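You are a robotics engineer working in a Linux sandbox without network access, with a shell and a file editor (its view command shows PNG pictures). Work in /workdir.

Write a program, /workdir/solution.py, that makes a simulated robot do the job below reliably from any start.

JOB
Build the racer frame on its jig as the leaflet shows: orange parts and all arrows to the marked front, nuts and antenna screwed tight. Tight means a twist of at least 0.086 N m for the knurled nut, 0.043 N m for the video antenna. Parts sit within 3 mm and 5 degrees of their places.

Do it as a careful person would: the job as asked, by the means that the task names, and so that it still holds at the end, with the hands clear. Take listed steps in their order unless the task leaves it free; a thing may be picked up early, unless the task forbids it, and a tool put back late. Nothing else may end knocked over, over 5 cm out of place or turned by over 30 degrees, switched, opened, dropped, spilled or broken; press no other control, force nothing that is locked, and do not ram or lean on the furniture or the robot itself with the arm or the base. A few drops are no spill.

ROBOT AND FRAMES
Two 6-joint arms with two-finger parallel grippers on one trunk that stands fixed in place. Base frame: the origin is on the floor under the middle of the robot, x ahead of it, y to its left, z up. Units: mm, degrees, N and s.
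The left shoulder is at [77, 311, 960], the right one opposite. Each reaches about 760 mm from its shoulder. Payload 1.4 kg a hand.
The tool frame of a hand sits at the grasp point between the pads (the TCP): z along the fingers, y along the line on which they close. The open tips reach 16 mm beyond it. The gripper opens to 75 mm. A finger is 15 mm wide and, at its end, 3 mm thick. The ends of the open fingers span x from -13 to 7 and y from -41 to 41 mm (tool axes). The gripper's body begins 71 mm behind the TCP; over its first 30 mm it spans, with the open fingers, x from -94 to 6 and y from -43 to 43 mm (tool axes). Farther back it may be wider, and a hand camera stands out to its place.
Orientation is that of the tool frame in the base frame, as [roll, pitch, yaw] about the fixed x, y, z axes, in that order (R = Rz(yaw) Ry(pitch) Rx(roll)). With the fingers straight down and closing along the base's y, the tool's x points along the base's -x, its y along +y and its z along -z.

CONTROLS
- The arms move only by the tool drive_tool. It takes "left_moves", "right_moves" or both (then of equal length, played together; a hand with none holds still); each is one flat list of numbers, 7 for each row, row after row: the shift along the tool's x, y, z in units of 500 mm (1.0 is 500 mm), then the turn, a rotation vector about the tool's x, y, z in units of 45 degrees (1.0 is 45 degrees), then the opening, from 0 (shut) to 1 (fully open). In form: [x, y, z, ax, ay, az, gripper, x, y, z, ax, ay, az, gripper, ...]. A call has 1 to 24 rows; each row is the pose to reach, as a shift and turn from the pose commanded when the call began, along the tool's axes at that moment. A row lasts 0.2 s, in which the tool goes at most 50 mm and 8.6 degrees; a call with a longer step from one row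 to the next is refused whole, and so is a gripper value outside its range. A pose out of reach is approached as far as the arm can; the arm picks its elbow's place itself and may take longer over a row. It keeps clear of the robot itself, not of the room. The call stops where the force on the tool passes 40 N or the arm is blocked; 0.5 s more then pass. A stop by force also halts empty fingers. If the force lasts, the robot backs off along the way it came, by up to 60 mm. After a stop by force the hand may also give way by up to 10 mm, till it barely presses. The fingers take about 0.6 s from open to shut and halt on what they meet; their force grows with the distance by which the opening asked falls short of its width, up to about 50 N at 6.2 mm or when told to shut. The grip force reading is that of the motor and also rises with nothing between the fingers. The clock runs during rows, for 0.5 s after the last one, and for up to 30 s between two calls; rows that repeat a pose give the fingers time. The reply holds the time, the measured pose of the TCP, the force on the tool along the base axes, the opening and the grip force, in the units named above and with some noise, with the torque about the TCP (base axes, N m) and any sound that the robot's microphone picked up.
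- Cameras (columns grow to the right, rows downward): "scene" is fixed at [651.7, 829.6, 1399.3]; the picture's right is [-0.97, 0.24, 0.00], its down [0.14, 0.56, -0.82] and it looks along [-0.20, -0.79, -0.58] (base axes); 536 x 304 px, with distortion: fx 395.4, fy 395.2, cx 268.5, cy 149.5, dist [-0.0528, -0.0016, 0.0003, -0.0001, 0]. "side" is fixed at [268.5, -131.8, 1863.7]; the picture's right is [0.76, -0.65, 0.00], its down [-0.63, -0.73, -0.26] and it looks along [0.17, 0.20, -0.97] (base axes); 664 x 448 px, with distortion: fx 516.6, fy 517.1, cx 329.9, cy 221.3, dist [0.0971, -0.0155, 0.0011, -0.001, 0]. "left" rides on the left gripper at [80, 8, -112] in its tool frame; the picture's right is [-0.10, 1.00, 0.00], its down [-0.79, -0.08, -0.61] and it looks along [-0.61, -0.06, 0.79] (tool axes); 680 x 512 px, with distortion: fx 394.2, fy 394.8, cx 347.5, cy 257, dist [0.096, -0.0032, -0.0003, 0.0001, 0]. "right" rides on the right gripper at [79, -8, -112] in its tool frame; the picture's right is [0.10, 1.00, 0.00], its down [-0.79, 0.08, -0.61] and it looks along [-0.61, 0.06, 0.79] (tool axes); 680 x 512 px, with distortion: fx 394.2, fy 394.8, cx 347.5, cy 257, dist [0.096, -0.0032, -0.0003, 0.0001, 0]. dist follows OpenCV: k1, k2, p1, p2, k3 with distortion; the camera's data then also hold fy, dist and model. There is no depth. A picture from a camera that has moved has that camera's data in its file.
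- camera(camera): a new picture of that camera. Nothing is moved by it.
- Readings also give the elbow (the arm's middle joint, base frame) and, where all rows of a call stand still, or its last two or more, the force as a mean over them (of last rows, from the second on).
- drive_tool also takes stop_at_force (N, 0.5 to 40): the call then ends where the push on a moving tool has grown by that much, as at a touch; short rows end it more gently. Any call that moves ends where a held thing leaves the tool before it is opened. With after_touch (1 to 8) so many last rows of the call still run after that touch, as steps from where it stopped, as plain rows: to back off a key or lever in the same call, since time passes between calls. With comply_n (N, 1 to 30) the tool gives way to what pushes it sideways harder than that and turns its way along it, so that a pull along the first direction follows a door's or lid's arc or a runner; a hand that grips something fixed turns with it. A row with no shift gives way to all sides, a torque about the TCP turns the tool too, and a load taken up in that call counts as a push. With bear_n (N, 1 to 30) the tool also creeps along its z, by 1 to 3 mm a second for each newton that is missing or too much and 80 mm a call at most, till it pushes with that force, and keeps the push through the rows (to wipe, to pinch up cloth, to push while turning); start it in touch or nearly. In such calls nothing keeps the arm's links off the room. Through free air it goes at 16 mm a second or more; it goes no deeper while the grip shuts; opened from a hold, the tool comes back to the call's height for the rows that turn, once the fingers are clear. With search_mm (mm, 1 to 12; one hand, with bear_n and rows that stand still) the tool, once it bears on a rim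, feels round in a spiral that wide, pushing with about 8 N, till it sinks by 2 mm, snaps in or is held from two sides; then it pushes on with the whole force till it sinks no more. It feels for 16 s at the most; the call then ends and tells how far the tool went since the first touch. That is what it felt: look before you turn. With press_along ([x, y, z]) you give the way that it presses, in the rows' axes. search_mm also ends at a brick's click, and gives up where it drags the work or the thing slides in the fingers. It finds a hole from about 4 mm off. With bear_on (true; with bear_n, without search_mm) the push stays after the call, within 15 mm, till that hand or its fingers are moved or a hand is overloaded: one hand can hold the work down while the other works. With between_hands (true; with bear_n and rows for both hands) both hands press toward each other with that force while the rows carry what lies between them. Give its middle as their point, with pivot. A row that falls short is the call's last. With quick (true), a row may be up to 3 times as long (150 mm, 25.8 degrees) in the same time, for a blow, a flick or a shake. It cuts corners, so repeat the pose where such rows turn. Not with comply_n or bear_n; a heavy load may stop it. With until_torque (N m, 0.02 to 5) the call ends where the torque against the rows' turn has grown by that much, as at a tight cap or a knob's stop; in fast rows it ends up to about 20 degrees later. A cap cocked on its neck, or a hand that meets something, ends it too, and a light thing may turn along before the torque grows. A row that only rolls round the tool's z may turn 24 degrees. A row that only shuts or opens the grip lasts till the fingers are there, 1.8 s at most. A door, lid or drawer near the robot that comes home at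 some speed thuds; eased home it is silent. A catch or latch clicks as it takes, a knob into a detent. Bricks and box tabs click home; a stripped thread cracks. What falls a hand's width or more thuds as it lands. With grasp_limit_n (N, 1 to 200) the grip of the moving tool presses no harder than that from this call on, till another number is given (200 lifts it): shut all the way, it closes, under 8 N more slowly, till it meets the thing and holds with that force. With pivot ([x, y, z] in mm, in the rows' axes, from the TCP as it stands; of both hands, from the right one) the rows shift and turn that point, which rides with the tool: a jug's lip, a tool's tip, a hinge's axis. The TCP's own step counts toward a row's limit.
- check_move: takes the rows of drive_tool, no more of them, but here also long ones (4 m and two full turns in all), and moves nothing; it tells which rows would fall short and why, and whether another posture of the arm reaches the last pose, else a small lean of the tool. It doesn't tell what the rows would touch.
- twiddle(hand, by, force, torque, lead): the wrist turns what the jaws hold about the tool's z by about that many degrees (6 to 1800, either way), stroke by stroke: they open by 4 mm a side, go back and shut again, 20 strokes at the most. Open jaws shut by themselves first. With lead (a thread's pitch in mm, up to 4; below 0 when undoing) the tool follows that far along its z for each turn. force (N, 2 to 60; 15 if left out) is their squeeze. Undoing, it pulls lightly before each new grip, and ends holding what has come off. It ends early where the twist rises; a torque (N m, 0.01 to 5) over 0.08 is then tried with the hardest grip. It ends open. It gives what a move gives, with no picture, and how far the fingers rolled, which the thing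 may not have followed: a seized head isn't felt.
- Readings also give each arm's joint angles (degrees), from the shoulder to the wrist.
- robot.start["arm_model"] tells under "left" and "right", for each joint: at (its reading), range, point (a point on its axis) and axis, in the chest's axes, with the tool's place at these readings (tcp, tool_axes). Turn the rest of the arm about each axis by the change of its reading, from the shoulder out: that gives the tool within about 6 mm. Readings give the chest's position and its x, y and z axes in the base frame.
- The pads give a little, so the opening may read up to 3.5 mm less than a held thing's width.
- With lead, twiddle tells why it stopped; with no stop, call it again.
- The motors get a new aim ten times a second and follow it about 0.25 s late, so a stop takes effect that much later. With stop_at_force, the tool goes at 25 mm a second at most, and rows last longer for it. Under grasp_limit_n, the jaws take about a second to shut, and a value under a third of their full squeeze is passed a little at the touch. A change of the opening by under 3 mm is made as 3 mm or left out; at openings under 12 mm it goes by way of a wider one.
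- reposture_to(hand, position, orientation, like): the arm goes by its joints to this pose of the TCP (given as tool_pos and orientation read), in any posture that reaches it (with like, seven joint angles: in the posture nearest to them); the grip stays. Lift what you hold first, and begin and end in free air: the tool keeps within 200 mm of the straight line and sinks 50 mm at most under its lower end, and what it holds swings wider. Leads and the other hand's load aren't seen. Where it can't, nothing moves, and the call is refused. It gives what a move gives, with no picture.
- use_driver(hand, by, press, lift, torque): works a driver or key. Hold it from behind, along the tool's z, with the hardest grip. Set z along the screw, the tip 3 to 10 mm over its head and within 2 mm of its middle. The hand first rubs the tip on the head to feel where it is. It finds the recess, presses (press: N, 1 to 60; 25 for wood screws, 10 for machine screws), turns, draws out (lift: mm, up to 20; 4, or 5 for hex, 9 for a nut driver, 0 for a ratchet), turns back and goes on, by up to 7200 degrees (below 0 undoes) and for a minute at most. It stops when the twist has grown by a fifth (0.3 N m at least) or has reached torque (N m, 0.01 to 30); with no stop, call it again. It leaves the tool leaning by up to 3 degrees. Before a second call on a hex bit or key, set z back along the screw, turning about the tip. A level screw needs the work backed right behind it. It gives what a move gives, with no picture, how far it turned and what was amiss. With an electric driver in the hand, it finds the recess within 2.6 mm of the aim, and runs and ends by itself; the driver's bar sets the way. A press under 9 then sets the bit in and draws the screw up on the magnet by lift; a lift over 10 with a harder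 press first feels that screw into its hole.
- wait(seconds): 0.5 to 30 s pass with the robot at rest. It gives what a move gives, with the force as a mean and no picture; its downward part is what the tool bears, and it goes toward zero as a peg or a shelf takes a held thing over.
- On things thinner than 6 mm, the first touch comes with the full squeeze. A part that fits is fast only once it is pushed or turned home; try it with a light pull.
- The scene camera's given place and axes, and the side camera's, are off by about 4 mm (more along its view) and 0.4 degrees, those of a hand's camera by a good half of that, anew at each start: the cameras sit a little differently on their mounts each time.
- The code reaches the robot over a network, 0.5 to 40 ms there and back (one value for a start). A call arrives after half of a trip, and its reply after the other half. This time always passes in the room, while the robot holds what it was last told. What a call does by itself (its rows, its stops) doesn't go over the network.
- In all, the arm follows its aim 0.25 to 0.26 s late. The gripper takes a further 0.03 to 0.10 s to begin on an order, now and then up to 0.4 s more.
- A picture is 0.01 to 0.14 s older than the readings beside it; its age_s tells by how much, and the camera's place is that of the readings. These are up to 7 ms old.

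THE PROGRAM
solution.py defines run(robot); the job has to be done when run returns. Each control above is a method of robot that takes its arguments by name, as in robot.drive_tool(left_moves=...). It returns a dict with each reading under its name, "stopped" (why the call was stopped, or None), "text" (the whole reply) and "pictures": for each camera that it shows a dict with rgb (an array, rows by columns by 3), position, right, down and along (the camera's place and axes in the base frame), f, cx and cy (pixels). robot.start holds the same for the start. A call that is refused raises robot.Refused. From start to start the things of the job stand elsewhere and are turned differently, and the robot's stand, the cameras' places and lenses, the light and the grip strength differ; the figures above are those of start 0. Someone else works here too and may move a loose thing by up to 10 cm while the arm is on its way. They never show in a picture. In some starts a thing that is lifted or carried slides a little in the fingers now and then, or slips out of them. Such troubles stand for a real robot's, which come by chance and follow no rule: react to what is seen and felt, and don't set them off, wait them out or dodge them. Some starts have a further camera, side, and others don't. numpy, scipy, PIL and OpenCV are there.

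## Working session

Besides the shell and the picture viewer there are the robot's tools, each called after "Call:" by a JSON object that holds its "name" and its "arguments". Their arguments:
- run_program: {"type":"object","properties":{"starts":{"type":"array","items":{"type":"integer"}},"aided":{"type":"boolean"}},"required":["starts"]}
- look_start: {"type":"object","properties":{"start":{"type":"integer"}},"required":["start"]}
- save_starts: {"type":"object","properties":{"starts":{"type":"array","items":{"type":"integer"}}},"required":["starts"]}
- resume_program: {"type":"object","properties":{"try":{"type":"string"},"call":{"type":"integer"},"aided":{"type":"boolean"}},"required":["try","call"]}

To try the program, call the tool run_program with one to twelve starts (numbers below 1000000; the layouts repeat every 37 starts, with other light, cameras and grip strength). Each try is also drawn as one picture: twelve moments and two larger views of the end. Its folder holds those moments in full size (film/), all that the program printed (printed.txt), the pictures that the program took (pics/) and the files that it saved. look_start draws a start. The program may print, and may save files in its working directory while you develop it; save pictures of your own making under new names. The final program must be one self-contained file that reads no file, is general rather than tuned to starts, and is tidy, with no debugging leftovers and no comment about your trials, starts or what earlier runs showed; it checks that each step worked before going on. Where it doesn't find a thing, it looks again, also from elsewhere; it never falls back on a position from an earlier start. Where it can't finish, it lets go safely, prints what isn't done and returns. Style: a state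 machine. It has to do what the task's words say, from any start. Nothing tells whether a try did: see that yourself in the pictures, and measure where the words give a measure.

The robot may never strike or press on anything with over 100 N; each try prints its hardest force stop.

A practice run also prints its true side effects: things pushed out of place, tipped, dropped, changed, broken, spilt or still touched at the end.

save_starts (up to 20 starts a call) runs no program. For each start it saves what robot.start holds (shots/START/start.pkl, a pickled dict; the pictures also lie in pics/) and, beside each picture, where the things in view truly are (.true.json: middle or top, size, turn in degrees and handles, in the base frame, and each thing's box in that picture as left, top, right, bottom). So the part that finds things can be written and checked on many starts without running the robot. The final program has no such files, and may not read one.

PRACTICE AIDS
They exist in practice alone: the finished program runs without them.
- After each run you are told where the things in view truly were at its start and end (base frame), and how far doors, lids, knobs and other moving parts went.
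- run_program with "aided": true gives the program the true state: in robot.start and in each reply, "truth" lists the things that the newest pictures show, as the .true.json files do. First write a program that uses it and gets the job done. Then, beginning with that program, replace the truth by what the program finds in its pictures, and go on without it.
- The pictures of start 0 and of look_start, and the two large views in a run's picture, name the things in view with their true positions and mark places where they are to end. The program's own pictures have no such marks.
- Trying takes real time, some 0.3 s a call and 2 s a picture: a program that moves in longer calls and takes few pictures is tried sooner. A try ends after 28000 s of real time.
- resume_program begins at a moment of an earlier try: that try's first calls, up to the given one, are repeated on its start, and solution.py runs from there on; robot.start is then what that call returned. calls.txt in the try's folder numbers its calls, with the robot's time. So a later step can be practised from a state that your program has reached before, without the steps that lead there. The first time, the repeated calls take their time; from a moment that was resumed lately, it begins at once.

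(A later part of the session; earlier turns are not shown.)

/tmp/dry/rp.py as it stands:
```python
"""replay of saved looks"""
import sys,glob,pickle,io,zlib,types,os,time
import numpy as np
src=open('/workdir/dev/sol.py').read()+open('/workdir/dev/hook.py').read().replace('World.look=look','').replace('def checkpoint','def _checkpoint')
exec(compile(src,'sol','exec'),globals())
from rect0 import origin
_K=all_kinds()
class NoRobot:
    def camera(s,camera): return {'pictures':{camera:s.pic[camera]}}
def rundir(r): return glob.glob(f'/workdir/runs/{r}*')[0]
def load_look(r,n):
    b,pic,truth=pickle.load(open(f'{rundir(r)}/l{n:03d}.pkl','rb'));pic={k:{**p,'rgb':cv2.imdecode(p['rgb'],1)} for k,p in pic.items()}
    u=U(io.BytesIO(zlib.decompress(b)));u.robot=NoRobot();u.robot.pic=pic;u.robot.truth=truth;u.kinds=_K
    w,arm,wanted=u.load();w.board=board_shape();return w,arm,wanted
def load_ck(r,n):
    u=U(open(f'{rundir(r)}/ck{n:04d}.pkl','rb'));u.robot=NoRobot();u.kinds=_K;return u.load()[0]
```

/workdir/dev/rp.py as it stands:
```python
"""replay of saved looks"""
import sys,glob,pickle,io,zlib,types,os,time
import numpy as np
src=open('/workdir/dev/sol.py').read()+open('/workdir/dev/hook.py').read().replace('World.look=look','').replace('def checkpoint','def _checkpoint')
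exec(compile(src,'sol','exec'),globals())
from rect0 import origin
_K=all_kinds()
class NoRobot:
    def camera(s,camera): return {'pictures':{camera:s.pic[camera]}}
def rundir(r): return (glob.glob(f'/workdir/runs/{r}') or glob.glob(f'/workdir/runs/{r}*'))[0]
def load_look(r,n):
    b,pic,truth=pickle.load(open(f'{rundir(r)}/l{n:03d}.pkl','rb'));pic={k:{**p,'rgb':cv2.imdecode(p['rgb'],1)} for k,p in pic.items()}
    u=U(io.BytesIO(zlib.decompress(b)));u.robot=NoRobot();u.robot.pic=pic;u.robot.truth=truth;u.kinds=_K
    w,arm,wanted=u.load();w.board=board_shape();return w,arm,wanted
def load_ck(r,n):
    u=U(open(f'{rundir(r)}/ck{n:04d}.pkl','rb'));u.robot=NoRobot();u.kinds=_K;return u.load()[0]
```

```bash
cd /workdir; ls runs | tail -15; cat dev/an_tot.py; cat dev/an_end.py; cd dev; python3 an_tot.py 027 | head -70
```

```text
026_start66
026_start68
026_start71
027_start100
027_start101
027_start76
027_start78
027_start81
027_start82
027_start83
027_start86
027_start87
027_start89
027_start94
027_start98
import sys,re,glob
for d in sorted(glob.glob(f'/workdir/runs/{sys.argv[1]}_start*')):
    tot=0;out=[];first=0;n=0;t0=0;done=False;sw='';st=[]
    for l in open(d+'/log.txt'):
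        t=re.match(r'\[(\d+) (\d+)\]',l)
        if 'first turn' in l: first=min(150,-float(l.split()[-1]));tot=0;n=0;t0=int(t[2]);done=False;st=[]
        if 'NOTE sweep' in l: sw=' '.join(l.split()[4:])
        m=re.search(r'stroke open .* turned ([-\d.]+)',l)
        if m and not done: tot+=float(m[1]);n+=1
        m=re.search(r'tighten (\w+) after ([-\d.]+) TRUE z(\d+) y(-?\d+)',l)
        if m and not done: st.append(f"{m[1][0]}{float(m[2]):.0f}:{m[4]}")
        if 'NOTE screwed' in l and not done: out.append(f"  {sw:24s} first {first:3.0f} +{tot:5.0f} n{n:2d} t{int(t[2])-t0:4d} {' '.join(st[-5:])}");done=True
    print(d[-12:]);print('\n'.join(out))
import sys,re,glob
for d in sorted(glob.glob(f'/workdir/runs/{sys.argv[1]}_start*')):
    out=[];y0=None;done=True
    for l in open(d+'/log.txt'):
        if 'first turn' in l: first=min(150,-float(l.split()[-1]));y0=None;done=False;st=[]
        m=re.search(r'TRUE z(\d+) y(-?\d+)',l)
        if m and not done:
            if y0 is None: y0=int(m[2])+first
            if 'tighten' in l: st.append(('T' if 'True' in l else 'F')+str(int((int(m[2])-y0+180)%360-180)))
        if 'NOTE screwed' in l and not done: out.append(','.join(st[-3:]));done=True
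    print(d[-8:],' | '.join(out))
027_start100
  right y55t30 55 -15      first  95 + 2214 n33 t 208 T3:-41 T1:-42
  right y60t30 60 -30      first  90 + 2087 n25 t 165 T8:-14 T10:-17
  right y85t18 85 -35      first  95 + 2159 n20 t 146 T-0:-154 T-0:-154
  right y135t12 135 -90    first  85 + 2274 n12 t 133 T12:-78 T12:-79
  right y55t42 55 -20      first  70 + 1876 n27 t 166 T0:14 T0:14
027_start101

/027_start76
  right y60t42 60 -15      first  80 + 2131 n30 t 190 T30:7 T1:5
  right y60t36 60 -20      first  95 + 2092 n28 t 191 F80:5 F80:-79 T12:-89 T0:-91
  right y70t24 70 -15      first  85 + 2040 n26 t 159 T-0:-174 T-0:-174
  right y70t18 70 -30      first  90 + 2201 n24 t 149 T1:-87 T1:-88
  right y55t48 55 -15      first  50 + 2100 n32 t 200 T0:15 T-0:14
/027_start78
  left y35t18 35 -90       first 100 + 2068 n18 t 145 F100:150 T91:57 T2:56
  right y95t24 95 -25      first  90 + 2106 n19 t 164 T56:-117 T10:-119
  left y85t6 85 -150       first 110 + 2187 n11 t 133 T70:-98 T2:-100
  right y155t6 155 -80     first 100 + 2224 n12 t 148 T-0:144 T0:143
  left y10t30 10 -70       first  95 + 2800 n37 t 255 T-0:44 T0:44
/027_start81
  left y15t36 15 -60       first  90 + 2174 n30 t 194 T57:-20 T17:-24
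  right y65t42 65 -5       first  70 + 2193 n33 t 226 F70:-72 F70:-141 T22:-160 T1:-160
  left y25t24 25 -80       first  85 + 2136 n22 t 163 T35:-78 T0:-80
  right y75t30 75 -15      first 100 + 2106 n25 t 185 T16:-8 T20:-12
  left y5t48 5 -55         first  35 + 1800 n32 t 205 T-0:-91 T-0:-91
/027_start82
  left y10t36 10 -75       first 100 + 1986 n25 t 175 T31:-40 T1:-41
  right y70t30 70 -20      first  95 + 2098 n25 t 183 F90:3 F90:-86 F90:-175 T27:156 T1:155
  left y25t24 25 -95       first  90 + 2189 n20 t 167 T14:-101 T15:-103
  right y130t12 130 -80    first  90 + 2140 n12 t 128 T38:-160 T1:-163
  right y65t42 65 -10      first  75 + 2249 n32 t 198 T-1:-90 T0:-90
/027_start83
  left y5t48 5 -65         first  45 + 1960 n28 t 241 F70:46 F70:-24 F70:-89 F70:-159 F70:136
  right y60t42 60 -15      first  75 + 2134 n30 t 201 F75:97 F75:21 F75:-42 T21:-65 T13:-66
  left y10t36 10 -75       first 100 + 2079 n26 t 196 T39:129 T0:127
  right y65t24 65 -15      first  90 + 2111 n28 t 171 F80:-109 T31:-124 T0:-125
  right y60t54 60 -5       first  50 + 2340 n38 t 244 T-0:-47 T-0:-47
/027_start86
  left y80t12 80 -145      first 120 + 2081 n11 t 126 T51:-127 T5:-128
  left y25t24 25 -95       first  85 + 2265 n26 t 228 F100:61 T1:13 T0:12
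  left y85t0 85 -155       first 130 + 2162 n11 t 138 T5:-33 T6:-33
  left y75t6 75 -155       first 135 + 2161 n12 t 147 T-0:-72 T-0:-73
  left y10t24 10 -70       first  85 + 4576 n55 t 390 T-0:44 T0:44
/027_start87
  right y70t24 70 -15      first  90 + 2026 n25 t 153 T69:-154 T1:-155
  right y75t18 75 -30      first  95 + 2085 n21 t 152 F100:-75 T92:-174 T3:-176
  right y145t12 145 -80    first 110 + 2106 n11 t 124 T62:151 T19:148
  right y140t6 140 -90     first 130 + 2323 n12 t 127 T12:-119 T11:-119
  right y60t30 60 -15      first  95 + 3300 n46 t 295 T-0:29 T1:30
/027_start89
  right y100t18 100 -45    first  95 + 2102 n16 t 144 T69:-82 T2:-84
  right y140t12 140 -90    first 115 + 2203 n12 t 143 T9:-27 T10:-27
  right y150t6 150 -80     first 135 + 2073 n11 t 121 T1:-144 T2:-145
  right y145t0 145 -90     first 125 + 2221 n12 t 149 T3:165 T3:165
  right y80t24 80 -30      first  95 + 3190 n31 t 239 T0:-167 T0:-166
/027_start94
  left y10t36 10 -60       first  90 + 2169 n32 t 197 F70:-127 F70:163 T56:112 T13:109
  left y5t48 5 -65         first  45 + 2211 n33 t 211 F70:-157 F70:138 T32:109 T9:107
  left y20t24 20 -75       first 100 + 2251 n25 t 172 T56:-101 T10:-101
  left y5t30 5 -70         first 100 + 2176 n31 t 186 T1:-88 T0:-88
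  left y10t54 10 -60       first  60 + 2100 n32 t 220 T-0:147 T1:147
/027_start98
  left y90t0 90 -145       first  95 + 2162 n12 t 135 F100:147 F100:58 T82:-13 T1:-16
  right y155t6 155 -75     first 115 + 2097 n11 t 138 T25:-27 T1:-29
  left y85t0 85 -150       first 100 + 2181 n11 t 130 T54:-36 T11:-38
  right y160t0 160 -75     first  90 + 2265 n12 t 165 T2:-44 T3:-44
  left y45t18 45 -115      first 125 + 2080 n15 t 153 T-0:-60 T1:-60
```

```bash
cd /workdir; grep -n "first turn\|NOTE sweep\|stroke open\|NOTE tighten\|NOTE screwed\|  height\|TROUBLE" runs/027_start78/log.txt | cut -c1-220 | sed -n 1,75p
```

```text
1091:[547 623] first turn -100
1097:[551 629] NOTE sweep left y35t18 35 -90
1102:[553 633]   height 3.85 [  0.19   0.01   3.75   0.17  -0.59 104.37] frame [-0.24 -0.45 -0.08  0.06 -0.09 -0.1 ] 0.95 TRUE z803 y-29 t0 arms -2 -1 2 0
1105:[555 636]   height 3.54 [ -0.08   0.15   3.58   0.22  -0.6  104.44] frame [-0.37 -0.29 -0.06  0.11 -0.07 -0.03] 0.86 TRUE z803 y-29 t0 arms -2 -1 2 0
1108:[557 642]   stroke open 13.20 28.10 T [ 0.05 -0.06  0.02] F [-1.9  0.7 -0.8] turned 125 
1111:[559 649]   stroke open 13.70 26.20 T [-0.02 -0.05 -0.01] F [-0.5  0.9  0.3] turned 125 
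1114:[561 655]   stroke open 14.00 27.70 T [-0.08  0.09  0.02] F [ 4.3 -1.  -0.3] turned 125 
1118:[563 658]   height 2.82 [ -0.19  -0.53   2.75   0.35  -0.52 103.62] frame [-0.84 -0.6  -0.13  0.22  0.04 -0.2 ] 0.91 TRUE z802 y-47 t0 arms -2 -1 1 0
1120:[564 663]   stroke open 13.70 26.50 T [-0.04  0.07  0.05] F [-0.7  0.3 -0.2] turned 125 
1123:[566 670]   stroke open 13.20 27.60 T [-0.04  0.16  0.05] F [ 5.1 -1.3  0.5] turned 125 
1126:[568 676]   stroke open 13.40 25.90 T [0.03 0.04 0.02] F [ 2.2 -0.6  1.2] turned 125 
1130:[570 679]   height 2.21 [  0.98   0.74   2.21   0.29  -0.28 103.51] frame [-0.01 -0.1   0.02  0.04  0.17 -0.04] 0.95 TRUE z801 y-60 t0 arms -2 -2 1 0
1132:[571 683]   stroke open 14.00 25.40 T [0.09 0.03 0.  ] F [-0.6  1.  -0.5] turned 125 
1136:[574 692]   stroke open 14.00 26.50 T [-0.05  0.15 -0.04] F [ 5.  -1.3  0.8] turned 125 
1139:[576 698]   stroke open 12.90 26.30 T [-0.02 -0.08  0.  ] F [-3.8  1.9 -0.3] turned 125 
1143:[578 702]   height 1.45 [  0.46   0.18   1.13   0.34  -0.25 102.46] frame [ 0.5   0.08 -0.33  0.08  0.14  0.07] 0.92 TRUE z801 y-69 t0 arms -2 -2 0 0
1145:[579 706]   stroke open 13.20 25.80 T [-0.02 -0.07  0.01] F [-3.6  2.4  0.4] turned 125 
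1148:[581 712]   stroke open 13.20 26.80 T [0.05 0.03 0.01] F [-0.3  0.3  1. ] turned 125 
1151:[583 719]   stroke open 14.00 26.90 T [ 0.01 -0.08  0.03] F [-3.9  0.6  0.3] turned 125 
1155:[585 722]   height 0.81 [ -0.54  -0.65   0.92   0.39  -0.32 100.7 ] frame [-0.12 -0.47 -0.24  0.15  0.15 -0.08] 0.90 TRUE z800 y-96 t0 arms -2 -3 1 1
1157:[586 726]   stroke open 14.00 26.40 T [-0.08  0.09  0.  ] F [-1.9  1.  -0.3] turned 125 
1160:[588 733]   stroke open 13.20 26.20 T [0.   0.07 0.02] F [-3.3  1.8 -0.1] turned 125 
1163:[590 739]   stroke open 13.20 26.40 T [0.02 0.05 0.04] F [-4.   1.3 -0.4] turned 125 
1167:[592 742]   height 0.07 [ -0.07   0.28   0.08   0.27  -0.19 102.1 ] frame [-0.02 -0.39 -0.19  0.05  0.12  0.12] 0.95 TRUE z799 y-109 t0 arms -2 -3 1 1
1169:[593 748]   stroke open 13.70 35.90 T [-0.06 -0.02 -0.01] F [-0.8 -0.7  0.1] turned 100 
1173:[595 750]   height 0.21 [ -0.31  -0.42   0.45   0.22  -0.19 101.94] frame [-0.13 -0.81 -0.07  0.08 -0.09  0.31] 0.91 TRUE z799 y150 t0 arms -2 -3 1 1
1174:[595 750] NOTE tighten False after 100 TRUE z799 y150 t0 arms -2 -3 1 1
1177:[596 759]   stroke open 12.90 34.70 T [-0.02  0.   -0.01] F [ 0.6  0.2 -0.3] turned 91.36 stopped in row 18 (left hand): the torque grew by the amount asked; the commanded pose is now the measured one
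1181:[598 761]   height -0.12 [  0.72   1.12  -0.35   0.26   0.06 100.29] frame [ 0.42  0.35 -0.17 -0.03  0.08  0.34] 0.92 TRUE z799 y57 t0 arms -2 -3 1 1
1182:[598 761] NOTE tighten True after 91.36 TRUE z799 y57 t0 arms -2 -3 1 1
1185:[599 763]   stroke open 12.90 38.10 T [-0.12  0.   -0.01] F [-1.9  0.8  0.6] turned 1.54 stopped in row 4 (left hand): the torque grew by the amount asked; the commanded pose is now the measured one
1189:[601 765]   height -0.14 [ -0.17  -0.34  -0.19   0.35   0.07 100.2 ] frame [ 0.24  0.2  -0.2   0.03  0.19  0.47] 0.92 TRUE z799 y56 t0 arms -2 -3 1 1
1190:[601 765] NOTE tighten True after 1.54 TRUE z799 y56 t0 arms -2 -3 1 1
1193:[602 765]   height -0.13 [ -0.08  -0.18  -0.14   0.37   0.07 100.2 ] frame [ 0.16  0.2  -0.18  0.04  0.24  0.51] 0.93 TRUE z799 y56 t0 arms -2 -3 1 1
1194:[603 768] NOTE screwed True -0.13
1303:[655 837] first turn -90
1309:[659 843] NOTE sweep right y95t24 95 -25
1314:[661 847]   height 3.99 [  0.39  -0.66   3.96  -0.11  -0.46 -14.79] frame [ 0.35 -0.85 -0.1   0.15 -0.14  0.03] 0.88 TRUE z803 y171 t0 arms -2 -3 1 1
1317:[663 850]   height 3.64 [ -0.1    0.05   3.8   -0.42  -0.45 -14.84] frame [-0.07 -0.79  0.04  0.05 -0.05 -0.08] 0.90 TRUE z803 y171 t0 arms -2 -3 1 1
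1322:[667 858]   stroke open 13.40 27.90 T [-0.03 -0.08  0.01] F [-4.  -3.2 -0.6] turned 120 
1325:[669 865]   stroke open 14.00 25.60 T [ 0.07 -0.05  0.04] F [-3.8 -3.  -0.6] turned 120 
1328:[671 872]   stroke open 13.20 28.80 T [ 0.08 -0.08  0.07] F [-2.6 -3.9  0.8] turned 120 
1332:[673 876]   height 2.85 [  0.23   0.03   2.88  -0.64  -0.51 -14.1 ] frame [-0.05 -0.63  0.01 -0.02 -0.12 -0.24] 0.90 TRUE z802 y174 t0 arms -2 -3 1 1
1334:[674 881]   stroke open 13.40 28.80 T [-0.02 -0.04  0.06] F [-2.9 -3.5 -0.5] turned 120 
1337:[676 888]   stroke open 14.00 28.80 T [-0.05  0.05  0.03] F [-3.3 -0.7 -0.5] turned 120 
1340:[678 894]   stroke open 13.20 26.30 T [-0.04  0.11  0.02] F [-0.9 -1.6  0.7] turned 120 
1344:[680 898]   height 2.27 [  0.36   0.09   2.43  -0.81  -0.64 -11.84] frame [-0.02 -0.41  0.14 -0.04 -0.16 -0.22] 0.93 TRUE z801 y177 t0 arms -2 -3 1 1
1346:[681 903]   stroke open 13.70 27.00 T [-0.1   0.05  0.06] F [-1.8 -0.5  0.2] turned 120 
1350:[684 910]   stroke open 13.70 27.30 T [ 0.01 -0.05  0.02] F [-2.7 -0.9 -0.4] turned 120 
1353:[686 917]   stroke open 12.90 25.90 T [-0.1   0.04  0.  ] F [3.3 1.7 0.1] turned 120 
1357:[688 920]   height 1.59 [  0.32  -0.48   1.41  -0.75  -0.68 -11.83] frame [-0.07 -0.49  0.04  0.12 -0.15 -0.25] 0.90 TRUE z801 y178 t0 arms -2 -3 1 1
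1359:[689 925]   stroke open 13.70 25.90 T [-0.01  0.08  0.02] F [2.6 2.  0.4] turned 120 
1362:[691 932]   stroke open 13.70 26.50 T [0.03 0.   0.02] F [-0.7 -0.4  0.2] turned 120 
1365:[693 939]   stroke open 13.20 28.80 T [-0.04  0.08  0.02] F [-0.4 -0.5  2.3] turned 120 
1369:[695 942]   height 0.92 [ -0.16   0.38   1.01  -1.04  -0.76 -13.07] frame [-0.6  -0.02  0.01 -0.07 -0.2  -0.24] 0.89 TRUE z800 y178 t0 arms -2 -3 1 1
1371:[696 947]   stroke open 13.70 26.10 T [ 0.05 -0.06  0.  ] F [-1.9 -1.3  0.2] turned 120 
1377:[701 957]   stroke open 13.70 28.50 T [-0.06  0.   -0.03] F [-0.5 -1.3  0.1] turned 120 
1381:[704 964]   stroke open 12.90 28.50 T [-0.08  0.02  0.03] F [-0.1 -0.5  0.4] turned 120 
1386:[707 969]   height 0.25 [  0.91  -0.61   0.07  -1.07  -0.77 -14.31] frame [-0.18 -0.18 -0.13  0.01 -0.22 -0.36] 0.88 TRUE z799 y179 t0 arms -2 -3 1 1
1388:[708 973]   stroke open 13.70 26.50 T [ 0.   -0.07  0.02] F [-0.9 -0.3 -0.6] turned 120 
1391:[710 980]   stroke open 13.70 26.70 T [-0.08  0.01  0.  ] F [-0.3 -0.9 -0.3] turned 120 
1395:[712 984]   height -0.19 [  0.58  -0.71  -0.3   -1.12  -0.76 -13.41] frame [-0.15 -0.49 -0.21  0.04 -0.19 -0.29] 0.89 TRUE z799 y-60 t0 arms -2 -3 1 1
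1398:[713 991]   stroke open 12.90 34.70 T [-0.01  0.03 -0.02] F [ 0.8 -0.4  0.2] turned 55.95 stopped in row 14 (right hand): the torque grew by the amount asked; the commanded pose is now the measured one
1402:[715 993]   height -0.17 [  0.42   0.19   0.11  -1.35  -0.86 -12.5 ] frame [-0.22 -0.09 -0.06 -0.16 -0.26 -0.28] 0.86 TRUE z799 y-117 t0 arms -2 -3 1 1
1403:[715 993] NOTE tighten True after 55.95 TRUE z799 y-117 t0 arms -2 -3 1 1
1406:[716 997]   stroke open 12.90 34.80 T [ 0.07 -0.1  -0.04] F [-1.6 -0.7  0.4] turned 9.88 stopped in row 7 (right hand): the torque grew by the amount asked; the commanded pose is now the measured one
1410:[718 998]   height -0.11 [  0.79   0.22  -0.19  -1.4   -0.81 -12.68] frame [-0.2   0.43 -0.1  -0.14 -0.19  0.01] 0.91 TRUE z799 y-119 t0 arms -2 -2 1 1
1411:[718 998] NOTE tighten True after 9.88 TRUE z799 y-119 t0 arms -2 -2 1 1
1414:[719 998]   height -0.07 [  0.61  -0.33  -0.11  -1.42  -0.87 -12.38] frame [-0.17  0.54 -0.14 -0.13 -0.19 -0.02] 0.88 TRUE z799 y-119 t0 arms -2 -2 1 1
1415:[720 1001] NOTE screwed True -0.07
1483:[754 1056] first turn -110
1489:[758 1062] NOTE sweep left y85t6 85 -150
1494:[760 1067]   height 3.75 [ 0.18 -0.44  3.73 -0.08 -0.51 44.81] frame [-0.42  0.25 -0.02  0.23 -0.16 -0.02] 0.86 TRUE z803 y-174 t0 arms -2 -3 1 1
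1497:[762 1072]   height 3.79 [ 0.19  0.02  3.62 -0.37 -0.13 44.69] frame [-0.66  0.12 -0.15  0.   -0.03 -0.21] 0.93 TRUE z803 y-174 t0 arms -2 -3 1 1
1501:[765 1080]   stroke open 12.90 27.80 T [-0.05  0.01  0.03] F [0.4 0.3 0.5] turned 235 
```

```bash
cd /workdir/dev; cat t64.py; echo ----; cat t63.py | head -60; cat dry.py | head -120
```

```text
from t63 import *
import t63,textwrap
def capture(cP):
    (run,n,ai,i,k),P=cP[5];w,arms,wanted=load_look(run,n);arm=arms[ai];th=w.things[i];th.lose();box=[]
    _f=World.find
    def f(s,view,board,thing,bodies,thorough):
        if thing is th: box.append((view,board,bodies))
    World.find=f;w.look(arm,wanted=th);World.find=_f
    return (w,th,P,*box[0]) if box else None
t63.capture=capture
S=src[src.index('    def find(self'):src.index('    def fit_resting')]
def variant(*subs):
    s=textwrap.dedent(S)
    for a,b in subs: assert a in s,a;s=s.replace(a,b)
    ns=dict(rp.__dict__);exec(s,ns)
    def setup(): World.candidates=ns['candidates'];World.find=ns['find']
    return setup
class C(tuple):
    def __repr__(s): return repr(tuple(s[:5]))
wide=('0.5 * kind.patch','0.95 * kind.patch');split=('(kind.rests[:kind.usual],','(kind.rests[:1], kind.rests[1:kind.usual],')
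if __name__=='__main__':
    V=[('old',variant()),('wide',variant(wide)),('wide+split',variant(wide,split))]
    cs=[C((*c,(c,P))) for c,P in pickle.load(open('find_cases2.pkl','rb'))]
    bench(V,cs[int(sys.argv[1])::2])
----
"""find benchmark; variants are (name, function)"""
from rp import *
import rp,collections
NOTE['print']=0
def capture(case):
    run,n,ai,i,k=case;w,arms,wanted=load_look(run,n);arm=arms[ai];th=w.things[i];T0=th.T.copy();th.lose();box=[]
    _f=World.find
    def f(s,view,board,thing,bodies,thorough):
        if thing is th: box.append((view,board,bodies))
    World.find=f;w.look(arm,wanted=th);World.find=_f
    return (w,th,T0,*box[0]) if box else None
def bench(variants,cases):
    res=collections.defaultdict(lambda:collections.Counter())
    for case in cases:
        c=capture(case)
        if not c: continue
        w,th,T0,view,board,bodies=c;row=[]
        for name,setup in variants:
            setup();t=time.process_time();th.T=None;g=w.find(view,board,th,bodies,True);t=time.process_time()-t
            r='miss' if g is None else 'ok' if min(moved(th.kind,th.T@tw,T0) for tw in th.kind.twins)<6 else 'WRONG'
            res[name,case[4][:4]][r]+=1;res[name,case[4][:4]]['t']+=t;row.append(r)
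        if any(r!='ok' for r in row): print(case,row,flush=True)
    for k in sorted(res,key=lambda k:k[::-1]): print(k,{a:round(b) for a,b in res[k].items()})
cases=pickle.load(open('find_cases.pkl','rb'))+[('027_start101',n,0,-1,'tail mount') for n in()]
if __name__=='__main__':
    import inspect,textwrap
    S=src[src.index('    def candidates'):src.index('    def fit_resting')]
    def variant(*subs):
        s=textwrap.dedent(S)
        for a,b in subs: assert a in s,a;s=s.replace(a,b)
        ns=dict(rp.__dict__);exec(s,ns)
        return lambda:setattr(World,'candidates',ns['candidates'])
    V=[('old',variant()),('wide',variant(('0.5 * kind.patch','0.95 * kind.patch')))]
    k=int(sys.argv[1]);bench(V,[c for c in cases if c[4][:4] in('tail','came')][k::2])
"""dry run of the whole state machine on an ideal robot"""
import sys;sys.path.insert(0,'dev')
from fake import *
import traceback
class Dry:
    class Refused(Exception): pass
    def __init__(s,w,start): s.w=w;s.start=start;s.p={h:tool_reading(start,h) for h in('left','right')};s.o={'left':75.,'right':75.};s.t=0;s.n=0
    def check_move(s,**k): return {'text':'every row is in reach'}
    def drive_tool(s,quick=False,until_torque=None,**k):
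        stop=None;s.n+=1
        for h in s.p:
            if h+'_moves' not in k: continue
            r=np.array(k[h+'_moves']).reshape(-1,7);assert 1<=len(r)<=24,len(r);s.t+=.2*len(r)+.5
            Ts=[s.p[h]]+[s.p[h]@untwist(np.r_[x[:3]*500,x[3:6]*45*DEG]) for x in r]
            for A,B in zip(Ts,Ts[1:]): assert norm(A[:3,3]-B[:3,3])<=50*(1+2*quick) and angle_between(A,B)<=8.6*(1+2*quick),('step',norm(A[:3,3]-B[:3,3]),angle_between(A,B))
            a_=[a for a in s.w.arms if a.hand==h][0];room=backward(inv(a_.shoulder)@np.array(Ts))[1].min()
            if room<-.5: LOG.append(f'LIMIT {h} {room:.1f} '+traceback.extract_stack()[-5].name+' '+traceback.extract_stack()[-6].name)
            s.p[h]=Ts[-1];o=r[-1,6]*75
            if until_torque: s.p[h]=Ts[6];stop='torque'
            b=s.b;arm=[a for a in s.w.arms if a.hand==h][0]
            if o<1: o=(arm.held.width if arm.held else b.thing.kind.widths[0 if b.thing.goal is not None else b.move.grasp])-1
            s.o[h]=o
        out={'stopped':stop,'text':''}
        for h,T in s.p.items():
            from scipy.spatial.transform import Rotation as Ro
            out.update({h+'_tool_pos':T[:3,3],h+'_orientation':Ro.from_matrix(T[:3,:3]).as_euler('xyz',degrees=True),h+'_gripper_width':s.o[h],h+'_force':np.zeros(3),h+'_torque':np.zeros(3),h+'_gripper_force':0})
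        return out
class Fit: share=1.0;edges=[0]
def look(w,*arms,wanted=None):
    w.robot.t+=.8*len(arms);return {t:Fit for t in [w.frame]+w.things if t.T is not None}
sol.World.look=look
LOG=[]
def nt(*a):
    s=' '.join(f'{x:.1f}' if isinstance(x,float) else str(x) for x in a)
    if s.startswith(('TROUBLE','NOTE sweep','PLAN')) or 'route' in s and a[5]<-3: LOG.append(s)
sol.note=nt
def dry(s,verbose=False):
    w=fake_world(s);r=Dry(w,w.robot.start);w.robot=r
    for a in w.arms: a.robot=r
    b=Builder.__new__(Builder);_W=sol.World;sol.World=lambda r:w;b.__init__(r);sol.World=_W;r.b=b
    keys={k for k,_ in STEPS};miss=[t.kind for t in w.missing()]
    for k in miss: b.steps.remove([x for x in b.steps if w.kinds[x[0]] is k][-1])
    LOG.clear();t0=time.process_time()
    try: b.run(b.survey)
    except Exception: traceback.print_exc()
    picks=sum('PLAN' in l and 'held' not in l for l in LOG)
    print('start',s,'missing',[k.name for k in miss],'left',len(b.steps),'sim',round(r.t),'cpu',round(time.process_time()-t0),'calls',r.n,'picks',picks,flush=True)
    for l in LOG:
        if verbose or not l.startswith(('PLAN','NOTE')): print('    ',l[:150])
if __name__=='__main__':
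    for s in sys.argv[1:]: dry(int(s.rstrip('v')),s.endswith('v'))
```

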